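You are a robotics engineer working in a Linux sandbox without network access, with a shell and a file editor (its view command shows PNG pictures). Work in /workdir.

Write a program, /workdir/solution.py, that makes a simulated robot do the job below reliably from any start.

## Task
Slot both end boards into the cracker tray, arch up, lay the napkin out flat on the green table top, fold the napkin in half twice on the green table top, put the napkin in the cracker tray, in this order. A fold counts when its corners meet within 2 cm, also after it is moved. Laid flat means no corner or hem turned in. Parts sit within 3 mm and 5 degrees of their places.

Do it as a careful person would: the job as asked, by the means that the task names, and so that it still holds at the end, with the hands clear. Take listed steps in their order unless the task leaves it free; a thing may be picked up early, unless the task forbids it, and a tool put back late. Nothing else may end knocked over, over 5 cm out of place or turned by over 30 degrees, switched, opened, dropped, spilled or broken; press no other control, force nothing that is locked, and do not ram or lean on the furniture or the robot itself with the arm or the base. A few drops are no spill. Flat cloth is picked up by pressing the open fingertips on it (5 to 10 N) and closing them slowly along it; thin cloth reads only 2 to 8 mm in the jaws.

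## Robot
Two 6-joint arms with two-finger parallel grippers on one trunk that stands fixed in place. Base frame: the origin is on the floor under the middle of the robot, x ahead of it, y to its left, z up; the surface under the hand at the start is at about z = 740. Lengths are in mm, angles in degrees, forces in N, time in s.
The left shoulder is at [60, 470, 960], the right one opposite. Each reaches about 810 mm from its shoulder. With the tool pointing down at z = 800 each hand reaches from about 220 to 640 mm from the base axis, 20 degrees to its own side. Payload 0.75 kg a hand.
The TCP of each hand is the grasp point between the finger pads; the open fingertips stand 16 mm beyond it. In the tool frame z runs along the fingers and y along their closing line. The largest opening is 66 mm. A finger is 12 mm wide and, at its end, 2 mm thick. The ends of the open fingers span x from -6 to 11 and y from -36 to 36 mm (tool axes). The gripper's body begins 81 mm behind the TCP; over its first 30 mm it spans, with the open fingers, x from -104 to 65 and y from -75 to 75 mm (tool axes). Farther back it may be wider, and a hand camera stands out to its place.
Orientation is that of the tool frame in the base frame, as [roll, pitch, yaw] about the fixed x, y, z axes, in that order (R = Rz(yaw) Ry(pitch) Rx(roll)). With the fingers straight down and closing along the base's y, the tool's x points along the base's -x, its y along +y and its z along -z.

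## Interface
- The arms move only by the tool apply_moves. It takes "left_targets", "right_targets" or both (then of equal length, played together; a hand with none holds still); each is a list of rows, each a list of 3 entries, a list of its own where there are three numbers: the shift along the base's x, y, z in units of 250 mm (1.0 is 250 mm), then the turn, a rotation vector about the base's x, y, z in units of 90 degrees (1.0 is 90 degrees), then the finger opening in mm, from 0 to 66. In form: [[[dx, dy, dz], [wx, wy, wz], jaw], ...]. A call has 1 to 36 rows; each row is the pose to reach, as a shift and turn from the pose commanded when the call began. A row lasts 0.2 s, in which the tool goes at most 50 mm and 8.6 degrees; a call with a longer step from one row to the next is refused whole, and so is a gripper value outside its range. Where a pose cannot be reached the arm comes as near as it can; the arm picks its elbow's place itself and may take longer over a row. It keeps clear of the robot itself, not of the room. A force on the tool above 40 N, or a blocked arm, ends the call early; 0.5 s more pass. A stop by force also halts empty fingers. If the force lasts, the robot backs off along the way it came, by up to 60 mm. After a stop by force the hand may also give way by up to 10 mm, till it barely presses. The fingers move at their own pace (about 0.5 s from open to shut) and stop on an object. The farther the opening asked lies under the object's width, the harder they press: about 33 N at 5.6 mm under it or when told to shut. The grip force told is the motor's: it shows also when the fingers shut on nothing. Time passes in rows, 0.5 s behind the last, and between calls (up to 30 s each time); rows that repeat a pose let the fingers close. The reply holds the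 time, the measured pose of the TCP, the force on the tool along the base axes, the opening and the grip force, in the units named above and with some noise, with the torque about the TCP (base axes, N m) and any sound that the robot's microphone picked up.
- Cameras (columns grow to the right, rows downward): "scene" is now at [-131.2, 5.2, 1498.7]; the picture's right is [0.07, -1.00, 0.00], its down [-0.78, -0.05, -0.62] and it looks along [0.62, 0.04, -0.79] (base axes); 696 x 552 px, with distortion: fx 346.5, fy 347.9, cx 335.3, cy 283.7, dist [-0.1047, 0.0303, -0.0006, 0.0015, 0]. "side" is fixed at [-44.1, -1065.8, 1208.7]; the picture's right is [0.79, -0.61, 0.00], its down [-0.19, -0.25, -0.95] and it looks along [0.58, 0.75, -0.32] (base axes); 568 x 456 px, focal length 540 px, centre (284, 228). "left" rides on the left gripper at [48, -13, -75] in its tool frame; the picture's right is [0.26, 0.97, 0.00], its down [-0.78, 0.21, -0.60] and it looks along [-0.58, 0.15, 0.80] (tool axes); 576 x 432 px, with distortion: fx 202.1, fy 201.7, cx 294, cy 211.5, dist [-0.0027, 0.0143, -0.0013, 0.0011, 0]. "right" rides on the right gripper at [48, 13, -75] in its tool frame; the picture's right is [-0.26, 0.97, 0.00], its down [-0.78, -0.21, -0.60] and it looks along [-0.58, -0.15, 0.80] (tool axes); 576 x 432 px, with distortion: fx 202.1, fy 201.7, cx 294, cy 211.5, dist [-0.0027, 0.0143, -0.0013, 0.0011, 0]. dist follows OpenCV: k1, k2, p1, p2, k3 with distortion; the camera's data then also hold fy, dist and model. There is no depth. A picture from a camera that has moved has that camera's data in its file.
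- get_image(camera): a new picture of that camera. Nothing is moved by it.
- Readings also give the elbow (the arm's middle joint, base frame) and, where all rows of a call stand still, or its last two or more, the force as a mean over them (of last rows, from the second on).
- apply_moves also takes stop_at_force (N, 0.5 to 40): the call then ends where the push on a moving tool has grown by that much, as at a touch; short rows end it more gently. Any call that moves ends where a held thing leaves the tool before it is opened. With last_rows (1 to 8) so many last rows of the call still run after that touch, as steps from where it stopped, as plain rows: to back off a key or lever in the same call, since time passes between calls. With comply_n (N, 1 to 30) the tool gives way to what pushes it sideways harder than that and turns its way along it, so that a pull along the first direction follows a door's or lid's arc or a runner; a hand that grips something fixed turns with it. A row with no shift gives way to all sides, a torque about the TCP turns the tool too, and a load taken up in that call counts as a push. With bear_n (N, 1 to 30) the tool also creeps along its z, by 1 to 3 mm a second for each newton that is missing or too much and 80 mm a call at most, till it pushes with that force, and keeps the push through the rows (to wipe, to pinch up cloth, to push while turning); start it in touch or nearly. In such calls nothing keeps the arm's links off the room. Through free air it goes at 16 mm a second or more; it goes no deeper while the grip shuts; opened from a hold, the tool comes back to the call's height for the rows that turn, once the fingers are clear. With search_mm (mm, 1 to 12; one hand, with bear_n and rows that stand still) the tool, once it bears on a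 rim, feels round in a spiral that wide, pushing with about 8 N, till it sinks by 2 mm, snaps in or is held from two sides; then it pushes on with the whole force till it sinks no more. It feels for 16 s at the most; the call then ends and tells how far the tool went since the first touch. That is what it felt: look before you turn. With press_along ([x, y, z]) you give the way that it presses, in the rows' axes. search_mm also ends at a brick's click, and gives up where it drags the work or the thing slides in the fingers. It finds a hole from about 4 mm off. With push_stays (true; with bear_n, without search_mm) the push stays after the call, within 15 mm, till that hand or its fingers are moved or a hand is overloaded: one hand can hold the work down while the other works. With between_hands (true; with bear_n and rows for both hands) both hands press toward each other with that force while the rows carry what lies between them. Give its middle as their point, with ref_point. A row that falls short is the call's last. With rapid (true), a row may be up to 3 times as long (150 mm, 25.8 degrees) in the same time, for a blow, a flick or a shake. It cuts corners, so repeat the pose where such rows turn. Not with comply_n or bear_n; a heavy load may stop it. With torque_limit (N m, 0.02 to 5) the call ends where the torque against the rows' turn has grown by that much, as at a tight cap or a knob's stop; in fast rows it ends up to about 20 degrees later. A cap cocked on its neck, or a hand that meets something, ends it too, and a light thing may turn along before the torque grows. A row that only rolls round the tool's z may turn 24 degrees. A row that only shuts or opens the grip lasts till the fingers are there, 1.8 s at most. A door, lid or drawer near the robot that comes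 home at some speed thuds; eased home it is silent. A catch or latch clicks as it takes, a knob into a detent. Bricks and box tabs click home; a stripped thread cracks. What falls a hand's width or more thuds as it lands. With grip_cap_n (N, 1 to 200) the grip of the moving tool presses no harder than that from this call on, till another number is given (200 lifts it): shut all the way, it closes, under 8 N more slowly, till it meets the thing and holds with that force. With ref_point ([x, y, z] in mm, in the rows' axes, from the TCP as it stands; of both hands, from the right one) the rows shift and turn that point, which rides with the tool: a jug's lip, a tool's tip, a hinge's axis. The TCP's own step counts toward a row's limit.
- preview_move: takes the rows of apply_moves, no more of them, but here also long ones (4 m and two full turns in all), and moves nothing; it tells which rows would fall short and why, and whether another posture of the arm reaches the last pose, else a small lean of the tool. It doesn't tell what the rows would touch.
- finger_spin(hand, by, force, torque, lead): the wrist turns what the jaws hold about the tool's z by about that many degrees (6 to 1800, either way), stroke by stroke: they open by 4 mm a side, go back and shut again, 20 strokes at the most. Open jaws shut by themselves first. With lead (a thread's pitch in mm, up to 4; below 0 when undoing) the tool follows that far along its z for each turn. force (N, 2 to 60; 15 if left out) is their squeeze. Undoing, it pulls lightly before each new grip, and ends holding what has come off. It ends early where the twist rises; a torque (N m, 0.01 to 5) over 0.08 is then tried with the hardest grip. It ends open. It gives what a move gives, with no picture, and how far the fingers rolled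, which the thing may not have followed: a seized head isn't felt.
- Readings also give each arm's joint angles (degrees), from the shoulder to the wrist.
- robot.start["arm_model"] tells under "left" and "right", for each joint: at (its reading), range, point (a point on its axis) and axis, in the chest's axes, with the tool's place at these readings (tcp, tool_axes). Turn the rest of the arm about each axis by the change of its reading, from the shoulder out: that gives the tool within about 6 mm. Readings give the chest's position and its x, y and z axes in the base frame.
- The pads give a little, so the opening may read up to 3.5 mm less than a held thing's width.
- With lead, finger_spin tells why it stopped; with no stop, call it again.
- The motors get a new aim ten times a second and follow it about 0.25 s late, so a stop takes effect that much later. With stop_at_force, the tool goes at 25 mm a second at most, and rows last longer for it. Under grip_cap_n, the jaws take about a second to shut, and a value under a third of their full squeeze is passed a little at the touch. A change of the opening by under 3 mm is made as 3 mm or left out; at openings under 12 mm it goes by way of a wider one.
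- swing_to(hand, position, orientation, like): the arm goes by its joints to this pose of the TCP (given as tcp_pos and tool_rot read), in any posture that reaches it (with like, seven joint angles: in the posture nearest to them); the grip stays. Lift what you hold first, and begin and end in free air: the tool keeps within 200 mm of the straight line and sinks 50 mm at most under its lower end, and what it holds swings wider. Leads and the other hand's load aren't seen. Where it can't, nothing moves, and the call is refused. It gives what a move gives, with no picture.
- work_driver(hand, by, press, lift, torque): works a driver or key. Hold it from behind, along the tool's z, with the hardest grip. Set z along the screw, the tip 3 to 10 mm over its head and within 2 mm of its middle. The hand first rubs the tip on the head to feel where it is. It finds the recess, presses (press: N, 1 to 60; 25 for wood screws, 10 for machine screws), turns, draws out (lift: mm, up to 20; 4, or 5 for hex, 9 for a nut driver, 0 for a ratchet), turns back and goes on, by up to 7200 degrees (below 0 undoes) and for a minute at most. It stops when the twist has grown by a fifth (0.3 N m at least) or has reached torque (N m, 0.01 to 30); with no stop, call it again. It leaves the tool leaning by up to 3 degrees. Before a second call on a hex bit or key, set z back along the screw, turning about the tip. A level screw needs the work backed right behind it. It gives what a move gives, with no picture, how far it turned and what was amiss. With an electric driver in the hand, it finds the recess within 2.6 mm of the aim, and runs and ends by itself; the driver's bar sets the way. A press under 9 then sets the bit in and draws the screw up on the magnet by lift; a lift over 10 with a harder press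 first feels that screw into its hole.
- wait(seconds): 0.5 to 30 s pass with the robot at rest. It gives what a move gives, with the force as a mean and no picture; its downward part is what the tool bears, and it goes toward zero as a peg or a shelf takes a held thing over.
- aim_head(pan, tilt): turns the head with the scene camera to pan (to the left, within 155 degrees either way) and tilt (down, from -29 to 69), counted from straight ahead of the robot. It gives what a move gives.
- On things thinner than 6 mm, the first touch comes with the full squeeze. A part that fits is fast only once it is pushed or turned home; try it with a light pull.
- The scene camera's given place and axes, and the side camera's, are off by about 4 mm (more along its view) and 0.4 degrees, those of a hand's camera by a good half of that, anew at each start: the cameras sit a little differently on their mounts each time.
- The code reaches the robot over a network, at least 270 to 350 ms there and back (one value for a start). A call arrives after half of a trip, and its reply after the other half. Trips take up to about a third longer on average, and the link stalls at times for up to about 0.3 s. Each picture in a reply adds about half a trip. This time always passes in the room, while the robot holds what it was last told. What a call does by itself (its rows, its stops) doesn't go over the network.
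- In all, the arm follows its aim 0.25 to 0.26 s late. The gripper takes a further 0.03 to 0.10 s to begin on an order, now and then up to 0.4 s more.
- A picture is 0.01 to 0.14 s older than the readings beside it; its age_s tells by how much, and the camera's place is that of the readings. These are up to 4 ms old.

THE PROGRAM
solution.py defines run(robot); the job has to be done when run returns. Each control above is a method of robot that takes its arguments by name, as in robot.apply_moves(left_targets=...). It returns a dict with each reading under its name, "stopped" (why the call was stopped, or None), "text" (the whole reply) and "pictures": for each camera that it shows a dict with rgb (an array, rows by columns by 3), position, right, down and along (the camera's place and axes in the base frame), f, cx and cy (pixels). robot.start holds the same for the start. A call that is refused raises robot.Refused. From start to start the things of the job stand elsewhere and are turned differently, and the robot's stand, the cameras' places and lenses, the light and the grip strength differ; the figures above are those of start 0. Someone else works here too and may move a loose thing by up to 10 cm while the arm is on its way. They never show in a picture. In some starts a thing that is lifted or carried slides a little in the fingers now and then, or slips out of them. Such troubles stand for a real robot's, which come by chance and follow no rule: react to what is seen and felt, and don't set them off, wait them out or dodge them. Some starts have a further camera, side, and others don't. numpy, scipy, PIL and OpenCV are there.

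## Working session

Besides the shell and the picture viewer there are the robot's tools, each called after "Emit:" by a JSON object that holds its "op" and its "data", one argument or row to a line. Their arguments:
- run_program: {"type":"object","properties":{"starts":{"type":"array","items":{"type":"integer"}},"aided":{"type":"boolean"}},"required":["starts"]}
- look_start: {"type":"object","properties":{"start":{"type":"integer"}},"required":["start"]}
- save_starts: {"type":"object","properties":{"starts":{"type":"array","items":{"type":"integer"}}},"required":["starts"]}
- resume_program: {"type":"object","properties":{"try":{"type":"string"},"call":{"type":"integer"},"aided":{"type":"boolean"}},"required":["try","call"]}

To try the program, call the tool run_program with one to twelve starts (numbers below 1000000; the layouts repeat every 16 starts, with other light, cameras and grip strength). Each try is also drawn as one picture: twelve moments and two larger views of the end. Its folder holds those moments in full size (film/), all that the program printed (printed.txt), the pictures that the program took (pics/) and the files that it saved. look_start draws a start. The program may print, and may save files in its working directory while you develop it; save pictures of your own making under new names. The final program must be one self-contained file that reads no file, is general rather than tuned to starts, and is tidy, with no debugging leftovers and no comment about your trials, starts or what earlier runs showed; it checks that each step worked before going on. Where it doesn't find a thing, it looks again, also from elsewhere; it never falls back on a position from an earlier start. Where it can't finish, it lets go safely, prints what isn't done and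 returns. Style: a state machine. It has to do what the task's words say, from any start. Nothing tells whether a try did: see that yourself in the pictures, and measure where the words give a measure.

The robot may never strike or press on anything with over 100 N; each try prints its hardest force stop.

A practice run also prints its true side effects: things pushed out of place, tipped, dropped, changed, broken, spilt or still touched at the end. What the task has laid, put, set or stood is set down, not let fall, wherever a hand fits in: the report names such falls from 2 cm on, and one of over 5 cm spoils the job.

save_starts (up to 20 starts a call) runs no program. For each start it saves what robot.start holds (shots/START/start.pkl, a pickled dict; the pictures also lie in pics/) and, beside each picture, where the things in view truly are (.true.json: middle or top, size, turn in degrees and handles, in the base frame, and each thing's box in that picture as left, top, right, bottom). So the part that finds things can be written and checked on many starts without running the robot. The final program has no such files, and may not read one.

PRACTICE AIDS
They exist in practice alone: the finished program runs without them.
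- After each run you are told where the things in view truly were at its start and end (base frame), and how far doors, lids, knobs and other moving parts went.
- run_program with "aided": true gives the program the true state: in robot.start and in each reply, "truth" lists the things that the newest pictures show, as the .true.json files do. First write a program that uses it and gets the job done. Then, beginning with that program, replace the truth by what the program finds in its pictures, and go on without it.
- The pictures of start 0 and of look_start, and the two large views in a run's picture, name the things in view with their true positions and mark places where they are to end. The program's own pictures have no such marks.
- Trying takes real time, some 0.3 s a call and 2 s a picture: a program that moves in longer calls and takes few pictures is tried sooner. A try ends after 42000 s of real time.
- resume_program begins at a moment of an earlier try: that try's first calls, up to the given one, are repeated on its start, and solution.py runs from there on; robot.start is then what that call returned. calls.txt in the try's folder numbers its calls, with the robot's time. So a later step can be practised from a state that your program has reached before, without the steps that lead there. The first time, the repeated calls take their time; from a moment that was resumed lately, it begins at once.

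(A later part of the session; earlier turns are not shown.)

```bash
cd /workdir; ls; wc -l src/*.py; cat build.sh; cat dev/e40.py
```

```text
build.sh
dev
pics
runs
shots
solution.py
src
src_024
src_ctx12
start0
v
   122 src/a_geom.py
   289 src/b_fit.py
   255 src/c_robot.py
   204 src/d_survey.py
   205 src/e_reach.py
   210 src/f_boards.py
   160 src/g_cloth.py
   342 src/h_plans.py
   154 src/i_hands.py
   219 src/j_job.py
  2160 total
#!/bin/bash
# build.sh            -> final program;  build.sh dev/x.py ... -> with harness and experiment
cd /workdir
if [ $# -eq 0 ]; then cat src/[a-z]_*.py > solution.py; else cat src/[a-z]_*.py dev/harness.py "$@" > solution.py; fi
python3 -m py_compile solution.py && rm -rf __pycache__; wc -l solution.py
def cs(): return ' '.join('(%d,%d,%d)'%(c[0],c[1],c[2]-740) for c in truec())
def say(tag,J,*looks):
    line='%s %s g%.1f/%.1f'%(tag,cs(),J.left.gap,J.right.gap); print(line); note(line,st(J.arms))
    for a in looks: J.rig.look(a)
def fold1(J,end=(290,100)):
    H=J.hands; c=J.cloth.corners; m=(c+np.roll(c,-1,axis=0))/2
    poses=min(filter(None,[fold_grasp(J.table,J.arms,e,(HEM_INSET,HEM_INSET)) for e in (m[[0,2]],m[[1,3]])]),key=lambda g:g[0])[1]
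    if math.sin(math.radians(tool_yaw(poses[J.left])))>0: poses[J.left]=about_tips(poses[J.left],poses[J.left][:3,2]*180)
    lay=Lay(end,90,1,225); paths=lay_paths(J.table,Pair(poses,ease=0.0),lay,lay.fold_course())
    H.take(poses); H.follow(paths,0,-4,speed=130,hold=3); H.follow(paths,-4,None,speed=110); keepjob(J); return lay
def pins(table,arm,point,inward,others):
    found=[]
    for yaw,lean,side in itertools.product((90,-90),range(10,41,10),(0,-25,25,-50,50)):
        T=touch_pose(point,bearing(inward)+yaw,lean,bearing(inward)+side,0); slack=table.bears(arm,T,2)
        if slack>0 and all(hands_apart([T,P],2) for P in others): found.append((effort(arm,T,slack)+abs(lean-25)/30+abs(side)/40,T))
    return min(found,key=lambda f:f[0])[1]
def wipe(J,lay,heights=(26,28,26,22,20,18,16,15,14,13,11,8),less=3,inset=5):
    H,L,Rt,rig=J.hands,J.left,J.right,J.rig; a,b=L.tip,Rt.tip; C=np.r_[((a+b)/2+15*lay.travel)[:2],TABLE_Z]
    H.release([Rt],14*lay.travel); J.park(Rt); say('fold1',J,None)
    r=math.dist(a[:2],C[:2]); first=bearing(a-C); sweep=wrap(bearing(b-C)-first); n=len(heights); yaw=tool_yaw(L.pose)
    S=[{L:(C+heading(first+sweep*p)*(r-less*min(1,4*math.sin(math.pi*p)))+UP*(h+L.floor),yaw+180*np.sign(sweep)*p,DOWN)} for k,h in enumerate(heights) for p in [(k+1)/n]]
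    paths=J.table.carry({L:L.pose},S)
    H.follow(paths,0,6,speed=100); say('wipe 6',J); H.follow(paths,6,10,speed=100); say('wipe 10',J,None)
    Cn=truec(); D=Cn[np.argsort(Cn[:,1])[:2]].mean(0) if R.thing('napkin') else b-152*lay.travel-14*lay.across; D[2]=TABLE_Z
    T=pins(J.table,Rt,D+inset*lay.across+14*lay.travel,lay.across,paths[L][9:]); note(posenote({Rt:T}))
    H.approach({Rt:T},0); rig.play({Rt:[(Rt.q,0)]*3},bear_n=5,press_along=DOWN,push_stays=True); say('pinned',J,Rt); print(touch_of(Rt.pose)-D)
    H.follow(paths,10,11,speed=60); say('wipe 11',J,Rt); H.follow(paths,11,12,speed=60); say('wipe 12',J,Rt,None)
    H.release([L],14*lay.travel); say('left off',J,Rt)
    rig.move({Rt:[shifted(Rt.pose,UP*6-lay.across*3),shifted(Rt.pose,UP*50-lay.across*30)]},speed=60); say('pin off',J,Rt)
    J.view_napkin(); say('off',J); print(naps()[-42:]); keepjob(J)
def stow(J,lay):
    H,arm,table,tray=J.hands,J.right,J.table,J.tray[0].frame.world; c=J.cloth.corners
    k=np.argmax(c@(lay.travel+lay.across)); C=c[k]; e=sorted((unit(c[k-1]-C),unit(c[k-3]-C)),key=lambda e:e@lay.travel); edge,inward=e
    T=min(table.stances(arm,C+edge*24+inward*9,bearing(edge)),key=lambda o:o[0])[1]; note(posenote({arm:T}))
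    start=tip_of(T); diag=unit(edge+inward); L=220; high=TABLE_Z+LOW_THINGS+L+30; plans=[]
    for diagonal in yaw_of(tray)+np.array([45,135,225,315]):
        swing=wrap(diagonal+180-bearing(diag)); end=tray[:3,3]+rot_z(swing)@(edge*(24-86)+inward*(9-86))
        ly=Lay(end,diagonal-90,1,235); course=[p+UP*TRAY_FLOOR for p in ly.places(ly.descent(L,(14,22))+[(0,8)])]
        over=np.r_[course[0][:2],high]; top=np.r_[start[:2],high]+diag*90
        marks=[(start+UP*30,0),(top,0)]+[(top+p*(over-top),p) for p in (.33,.67,1)]+[(p,1) for p in course]
        paths=table.carry({arm:T},[{arm:(p+UP*arm.floor,tool_yaw(T)+q*swing,DOWN)} for p,q in marks],20)
        note('diag',diagonal,swing,bool(paths))
        if paths: plans.append((abs(swing)/120+8*(1+paths[arm][-1][2,2]),ly,paths))
    _,ly,paths=min(plans,key=lambda p:p[0])
    H.take({arm:T}); say('taken',J,arm)
    H.follow(paths,0,2,speed=110,hold=2); say('hang',J,None)
    H.follow(paths,2,-4,speed=120,hold=3); J.rig.look(); H.follow(paths,-4,None,speed=100); say('laid',J,None)
    H.bear({arm:[(arm.pose,0.0)]*2+[(arm.pose,40)]},5); H.rise([arm]); J.rig.look(arm); J.park(arm); J.rig.look(); say('tray',J); print(naps()[-42:])
def experiment(R):
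    J=Job(R); restorejob(J,'/workdir/runs/026_start0/state_59.pkl'); J.view_napkin(); lay=fold1(J); wipe(J,lay); stow(J,lay)
```

```bash
cd /workdir; cat src/a_geom.py src/c_robot.py
```

```text
"""Assembles the cracker tray, lays the napkin flat, folds it twice and puts it in the tray."""
import itertools
import math

import cv2
import numpy as np
from scipy import ndimage, optimize, spatial
from scipy.spatial.transform import Rotation

# ---------------------------------------------------------------- geometry (mm, degrees)

TABLE_Z = 740.0
UP = np.array([0.0, 0.0, 1.0])


def unit(v):
    v = np.asarray(v, float)
    return v / max(np.linalg.norm(v), 1e-9)


def heading(angle):
    """Level unit vector at this angle from the base's x."""
    return np.array([math.cos(math.radians(angle)), math.sin(math.radians(angle)), 0.0])


def bearing(v):
    return math.degrees(math.atan2(v[1], v[0]))


def wrap(angle, period=360.0):
    return (angle + period / 2) % period - period / 2


def turn(vector):
    """Rotation matrix of a rotation vector."""
    return cv2.Rodrigues(np.radians(np.asarray(vector, float)))[0]


def turn_vector(matrix):
    return Rotation.from_matrix(matrix).as_rotvec(degrees=True)


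def rot_x(angle):
    c, s = math.cos(math.radians(angle)), math.sin(math.radians(angle))
    return np.array([[1, 0, 0], [0, c, -s], [0, s, c]])


def rot_y(angle):
    c, s = math.cos(math.radians(angle)), math.sin(math.radians(angle))
    return np.array([[c, 0, s], [0, 1, 0], [-s, 0, c]])


def rot_z(angle):
    c, s = math.cos(math.radians(angle)), math.sin(math.radians(angle))
    return np.array([[c, -s, 0], [s, c, 0], [0, 0, 1]])


def pose(position=(0, 0, 0), rotation=None):
    out = np.eye(4)
    out[:3, 3] = position
    if rotation is not None:
        out[:3, :3] = rotation
    return out


def inverse(T):
    return pose(-T[:3, :3].T @ T[:3, 3], T[:3, :3].T)


def apply(T, points):
    return np.asarray(points, float) @ T[:3, :3].T + T[:3, 3]


def shifted(T, shift):
    return pose(T[:3, 3] + shift, T[:3, :3])


def blend(A, B, part):
    """The pose this part of the way from A to B."""
    swing = turn_vector(B[:3, :3] @ A[:3, :3].T)
    return pose(A[:3, 3] + part * (B[:3, 3] - A[:3, 3]), turn(part * swing) @ A[:3, :3])


def apart(A, B):
    """Distance and angle between two poses."""
    return np.linalg.norm(A[:3, 3] - B[:3, 3]), np.linalg.norm(turn_vector(A[:3, :3] @ B[:3, :3].T))


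def yaw_of(T):
    return bearing(T[:3, 0])


# ---------------------------------------------------------------- arm kinematics

SHOULDER = {"left": np.array([60.0, 470.0, 960.0]), "right": np.array([60.0, -470.0, 960.0])}
UPPER_ARM = np.array([60.0, 0.0, 300.0])
FOREARM, WRIST_TO_TCP, TIP = 300.0, 199.7, 16.0
JOINT_LOW = np.array([-175.0, -104.0, 14.0, -175.0, -105.0, -175.0])
JOINT_HIGH = np.array([175.0, 70.0, 178.0, 175.0, 126.0, 175.0])


def forward(hand, q):
    upper = rot_z(q[0]) @ rot_y(q[1])
    fore = upper @ rot_y(q[2])
    tool = fore @ rot_z(q[3]) @ rot_y(q[4]) @ rot_z(q[5])
    return pose(SHOULDER[hand] + upper @ UPPER_ARM + FOREARM * fore[:, 2] + WRIST_TO_TCP * tool[:, 2], tool)


def joints_for(hand, T):
    """Joint angles (elbow up, wrist unflipped) for a tool pose, or None beyond the arm's length."""
    wrist = T[:3, 3] - WRIST_TO_TCP * T[:3, 2] - SHOULDER[hand]
    upper, crank = np.linalg.norm(UPPER_ARM), math.degrees(math.atan2(UPPER_ARM[0], UPPER_ARM[2]))
    cosine = (wrist @ wrist - upper ** 2 - FOREARM ** 2) / (2 * upper * FOREARM)
    if abs(cosine) > 1:
        return None
    bend = math.acos(cosine)
    rise = math.atan2(math.hypot(wrist[0], wrist[1]), wrist[2]) - math.atan2(
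        FOREARM * math.sin(bend), upper + FOREARM * cosine)
    q = [bearing(wrist), math.degrees(rise) - crank, math.degrees(bend) + crank]
    M = (rot_z(q[0]) @ rot_y(q[1] + q[2])).T @ T[:3, :3]
    return np.array(q + [bearing(M[:, 2]), math.degrees(math.acos(np.clip(M[2, 2], -1, 1))),
                         bearing([-M[2, 0], M[2, 1]])])


# ---------------------------------------------------------------- the robot

class Setback(Exception):
    """A step did not work out; the state machine looks again and decides what to do."""


JOINT_AXES = (2, 1, 1, 2, 1, 2)
JOINT_GIVE = np.array([0.046, 0.016, 0.021, 0.0, 0.0, 0.0])
PAD_X = 4.2
CAMERA_AT = np.array([48.0, 0.0, -75.0])
BLADE = np.vstack([box([-1.0, 9.4], [0.0, 0.8], [TIP]),
                   [[-17.2, 4.4, -30], [22.5, 4.4, -30], [-13.0, 20.0, -30], [17.4, 23.5, -30]]])
FINGER_COVER = [np.vstack([box([-1, 10], [0, 2], [TIP]), box([-25], [6, 12], [-54]),
                           box([22], [4, 24], [-32]), box([24], [4, 30], [-62])]),
                np.vstack([box([-25, 22], [6, 58], [-70, -40]), box([31], [8, 44], [-70, -46])])]
HAND_COVER = [box([-35, 65], [-78, 78], [-125, -68]), box([-110, 40], [-35, 35], [-215, -100])]


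def command_for(q, side):
    """What the soft joints must be told so as to stand at q, on this side (-1 to 1) of their dead bands."""
    upper = rot_y(q[1])
    fore = upper @ rot_y(q[2])
    levers = np.array([upper[0] @ UPPER_ARM, FOREARM * fore[0, 2],
                       WRIST_TO_TCP * (fore @ rot_z(q[3]) @ rot_y(q[4]))[0, 2]]) / FOREARM
    shoulder, elbow = levers @ [1.0, 0.7, 0.3], levers @ [0.0, 1.0, 0.45]
    return q - [0, shoulder, 0.68 * elbow, 0, 0, 0] + side * [0.25, 0.18 + 0.43 * abs(shoulder), 0.5, 0.15, 0.22, 0.2]


def finger_parts(parts, gap):
    return [(part + [0, gap / 2, 0]) * [1, side, 1] for side in (1, -1) for part in parts]


def tool_pose(point, yaw, lean=0.0, toward=None):
    """The tool with its x toward the bearing yaw and its fingers leaning toward another (or the same) bearing."""
    toward = yaw if toward is None else toward
    return pose(point, turn(-heading(toward + 90) * lean) @ rot_z(yaw + 180) @ rot_y(180))


def tool_yaw(T):
    """The yaw that tool_pose was given for this pose."""
    axis = np.cross(T[:3, 2], -UP)
    return yaw_of(turn(unit(axis) * math.degrees(math.acos(np.clip(-T[2, 2], -1, 1)))) @ T[:3, :3])


def viewing_pose(target, eye, yaw, slant=0.0):
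    """The tool with its camera at eye and the target this many degrees off the fingers' line, toward the tool's -x."""
    start = tool_pose((0, 0, 0), yaw, -slant, yaw + 180)[:3, :3]
    have, want = start @ rot_y(-slant)[:, 2], unit(np.asarray(target) - eye)
    rotation = turn(unit(np.cross(have, want)) * math.degrees(math.acos(np.clip(have @ want, -1, 1)))) @ start
    return pose(eye - rotation @ CAMERA_AT, rotation)


def camera_pose(picture):
    u, _, v = np.linalg.svd(np.column_stack([picture["right"], picture["down"], picture["along"]]))
    return pose(picture["position"], u @ v)


class Arm:
    """One arm: its readings, and what is known about the errors in them."""

    def __init__(self, name, reply):
        self.name, self.jaw = name, 66.0
        self.offsets, self.mount = np.zeros(6), np.eye(4)
        self.side, self.floor, self.pressing = np.zeros(6), 0.0, False
        self.read(reply)

    def read(self, reply):
        rotation = Rotation.from_euler("xyz", reply[self.name + "_tool_rot"], degrees=True).as_matrix()
        self.reading = pose(reply[self.name + "_tcp_pos"], rotation)
        self.gap, self.force = reply[self.name + "_finger_gap"], np.array(reply[self.name + "_force"], float)
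        told = np.delete(reply[self.name + "_joint angles"], 2) * ([-1, 1, 1, -1, 1, -1] if self.name == "left" else 1)
        exact = joints_for(self.name, self.reading)
        self.q = exact if exact is not None and np.abs(exact - told).max() < 1.5 else told

    @property
    def pose(self):
        return forward(self.name, self.q + self.offsets)

    @property
    def tip(self):
        return apply(self.pose, [PAD_X, 0, TIP])

    def joints(self, T):
        q = joints_for(self.name, T)
        if q is None:
            raise Setback(f"a pose is out of the {self.name} arm's reach")
        return q - self.offsets

    def commanded(self):
        """The pose that the arm has been told, which lies inside the table while it bears on that."""
        if not self.pressing:
            return forward(self.name, command_for(self.q, self.side))
        levers = np.array([forward(self.name, self.q + step)[:3, 3] - self.reading[:3, 3] for step in np.eye(6)])
        return forward(self.name, command_for(self.q, np.zeros(6)) - JOINT_GIVE * (levers @ self.force))

    def lead(self, rows):
        """The poses to command for rows of (joint angles, opening), each joint led through its dead band."""
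        last, commands = self.q, []
        for q, jaw in rows:
            push = np.clip(np.abs(q - last) / 0.08 - 0.5, 0, 1)
            self.side, last = self.side + push * (np.sign(q - last) - self.side), np.where(push > 0, q, last)
            commands.append((forward(self.name, command_for(q, self.side)), jaw))
        return commands

    def slack(self, T):
        """Degrees left to the nearest joint's end or the wrist's straight posture; below 0 out of reach."""
        q = joints_for(self.name, T)
        if q is None:
            return -90.0
        q = q - self.offsets
        return min(np.min(q - JOINT_LOW), np.min(JOINT_HIGH - q), q[4] - 8.0)

    def nearest(self, T):
        """This pose, leaning outward as much as it takes to bring it within reach."""
        axis = -heading(bearing(T[:3, 3] - SHOULDER[self.name]) + 90)
        leaning = (pose(T[:3, 3], turn(axis * lean) @ T[:3, :3]) for lean in (0, 4, 8, -8, 14, -14, 22, 32))
        return next((P for P in leaning if self.slack(P) > 1), T)

    def route(self, A, B):
        """Poses from A to B that turn about the vertical, the way that the wrist allows."""
        a, b = self.joints(A), self.joints(B)
        likely = (b - a) @ [1, 0, 0, -0.5, 0, -1]
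        swing, poses = likely + wrap(tool_yaw(B) - tool_yaw(A) - likely), [A]
        for part in (0.2, 0.4, 0.6, 0.8):
            T = blend(A @ pose(rotation=A[:3, :3].T @ rot_z(part * swing) @ A[:3, :3]),
                      B @ pose(rotation=B[:3, :3].T @ rot_z((part - 1) * swing) @ B[:3, :3]), part)
            inward, plain = heading(bearing(SHOULDER[self.name] - T[:3, 3])), a + part * (b - a)
            nearer = (shifted(T, inward * step) for step in (0, 15, 30, 60, 90))
            poses.append(next((P for P in nearer if self.slack(P) > 1 and np.abs(self.joints(P) - plain).max() < 60),
                              forward(self.name, plain + self.offsets)))
        return poses + [B]

    def covers(self):
        """Convex hulls round the arm's links, in the base frame."""
        q = self.q + self.offsets
        upper = pose(SHOULDER[self.name], rot_z(q[0]) @ rot_y(q[1]))
        fore = upper @ pose(UPPER_ARM, rot_y(q[2]))
        return ([apply(upper, box([-35, 35], [-55, 55], [-60, 330])),
                 apply(fore, box([-35, 35], [-50, 50], [-90, 130])), apply(fore, box([-38, 38], [-35, 35], [130, 330]))]
                + [apply(self.pose, part) for part in HAND_COVER + finger_parts(FINGER_COVER, self.gap)])


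class Rig:
    """Moves the arms to true poses and takes pictures with calibrated cameras."""

    def __init__(self, robot):
        self.robot = robot
        self.left, self.right = Arm("left", robot.start), Arm("right", robot.start)
        self.head_error, self.head_doubt = np.eye(4), (5.0, 0.4)

    def call(self, control, **arguments):
        try:
            reply = getattr(self.robot, control)(**arguments)
        except self.robot.Refused as refusal:
            raise Setback(f"{control} was refused: {refusal}") from None
        if "left_tcp_pos" in reply:
            self.left.read(reply)
            self.right.read(reply)
        return reply

    def look(self, arm=None, shift=1.0, twist=0.4):
        """A picture from an arm's camera, or from the scene camera."""
        name = "scene" if arm is None else arm.name
        picture = self.call("get_image", camera=name)["pictures"][name]
        if arm is None:
            shot = Shot(picture, Frame(camera_pose(picture) @ self.head_error, Play(*self.head_doubt)))
        else:
            hand = Frame(arm.pose, Play(shift, twist))
            shot = Shot(picture, Frame(inverse(arm.reading) @ camera_pose(picture) @ arm.mount, parent=hand))
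            shot.hand = hand
            for part in finger_parts(FINGER_COVER, arm.gap):
                shot.hide(apply(arm.pose, part), 3)
        for other in (self.left, self.right):
            for part in other.covers() if other is not arm else ():
                shot.hide(part, 2)
        shot.trim_hidden()
        return shot

    def play(self, tracks, **options):
        """Runs rows (joint angles, opening) per arm, with long steps parted and in as many calls as it takes."""
        pressing, commands = "bear_n" in options, {}
        for arm in tracks:
            arm.pressing &= not pressing
            commands[arm], arm.pressing = [(arm.commanded(), arm.jaw)], pressing
        for rows in zip(*[arm.lead(rows) for arm, rows in tracks.items()]):
            count = math.ceil(max(np.max(np.divide(apart(done[-1][0], T), [48.0, 8.3]), initial=0.1)
                                  for done, (T, _) in zip(commands.values(), rows)))
            for done, (T, jaw) in zip(commands.values(), rows):
                done += [(blend(done[-1][0], T, (k + 1) / count), jaw) for k in range(count)]
        for first in range(0, max(map(len, commands.values())) - 1, 36):
            parts = {arm: rows[first:first + 37] for arm, rows in commands.items()}
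            reply = self.call("apply_moves", **options, **{arm.name + "_targets": [
                [((T[:3, 3] - start[:3, 3]) / 250).tolist(), (turn_vector(T[:3, :3] @ start[:3, :3].T) / 90).tolist(), float(jaw)]
                for T, jaw in rows] for arm, ((start, _), *rows) in parts.items()})
            for arm, rows in parts.items():
                arm.jaw = rows[-1][1]
            if reply["stopped"] or any(apart(arm.reading, rows[-1][0])[0] > 70 for arm, rows in parts.items()):
                break
        return reply

    def move(self, paths, jaw=None, speed=170.0, hold=0, by_joints=False, **options):
        """Moves arms together along paths of true poses, at this many mm a second at most."""
        paths = {arm: [arm.pose] + (path if isinstance(path, list) else [path]) for arm, path in paths.items()}
        tracks = {arm: [] for arm in paths}
        for leg in range(1, len(next(iter(paths.values())))):
            curves = {arm: self.curve(arm, *path[leg - 1:leg + 1], by_joints) for arm, path in paths.items()}
            count = max(self.row_count(arm, curve, speed) for arm, curve in curves.items())
            for arm, curve in curves.items():
                opening = arm.jaw if jaw is None else jaw.get(arm, arm.jaw) if isinstance(jaw, dict) else jaw
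                tracks[arm] += [(curve((k + 1) / count), opening) for k in range(count)]
        return self.play({arm: rows + rows[-1:] * hold for arm, rows in tracks.items()}, **options)

    @staticmethod
    def curve(arm, A, B, by_joints):
        if by_joints:
            a, b = arm.joints(A), arm.joints(B)
            return lambda part: a + part * (b - a)
        return lambda part: arm.joints(blend(A, B, part))

    @staticmethod
    def row_count(arm, curve, speed):
        poses = [forward(arm.name, curve(part)) for part in np.linspace(0, 1, 7)]
        length, angle = 6 * np.max([apart(a, b) for a, b in zip(poses, poses[1:])], axis=0)
        return max(math.ceil(length / min(speed * 0.2, 36.0)), math.ceil(angle / 6.2), 1)

    def settle(self, goals, within=1.5, tries=2):
        """Corrects the arms until they stand this close to their goals."""
        for _ in range(tries):
            off = {arm: T for arm, T in goals.items() if np.dot(apart(arm.pose, T), [1.0, 1.5]) > within}
            if off:
                self.move(off, speed=80)

    def travel(self, goals, jaw=None, height=900.0):
        """Takes arms to poses by way of a safe height."""
        paths = {}
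        for arm, goal in goals.items():
            paths[arm] = arm.route(*(self.raised(arm, T, height) for T in (arm.pose, goal))) + [goal]
        reply = self.move(paths, jaw, by_joints=True)
        for arm, goal in goals.items():
            if reply["stopped"] or apart(arm.pose, goal)[0] > 30:
                raise Setback(f"the {arm.name} arm did not arrive")

    @staticmethod
    def raised(arm, T, height):
        for part in (1.0, 0.75, 0.5, 0.25):
            higher = shifted(T, UP * part * max(height - T[2, 3], 0))
            if arm.slack(higher) > 0:
                return higher
        return T

    def grip(self, arms, jaw, **options):
        """Opens or shuts the fingers where the hands stand."""
        return self.play({arm: [(arm.q, jaw)] * 2 for arm in arms}, **options)
```

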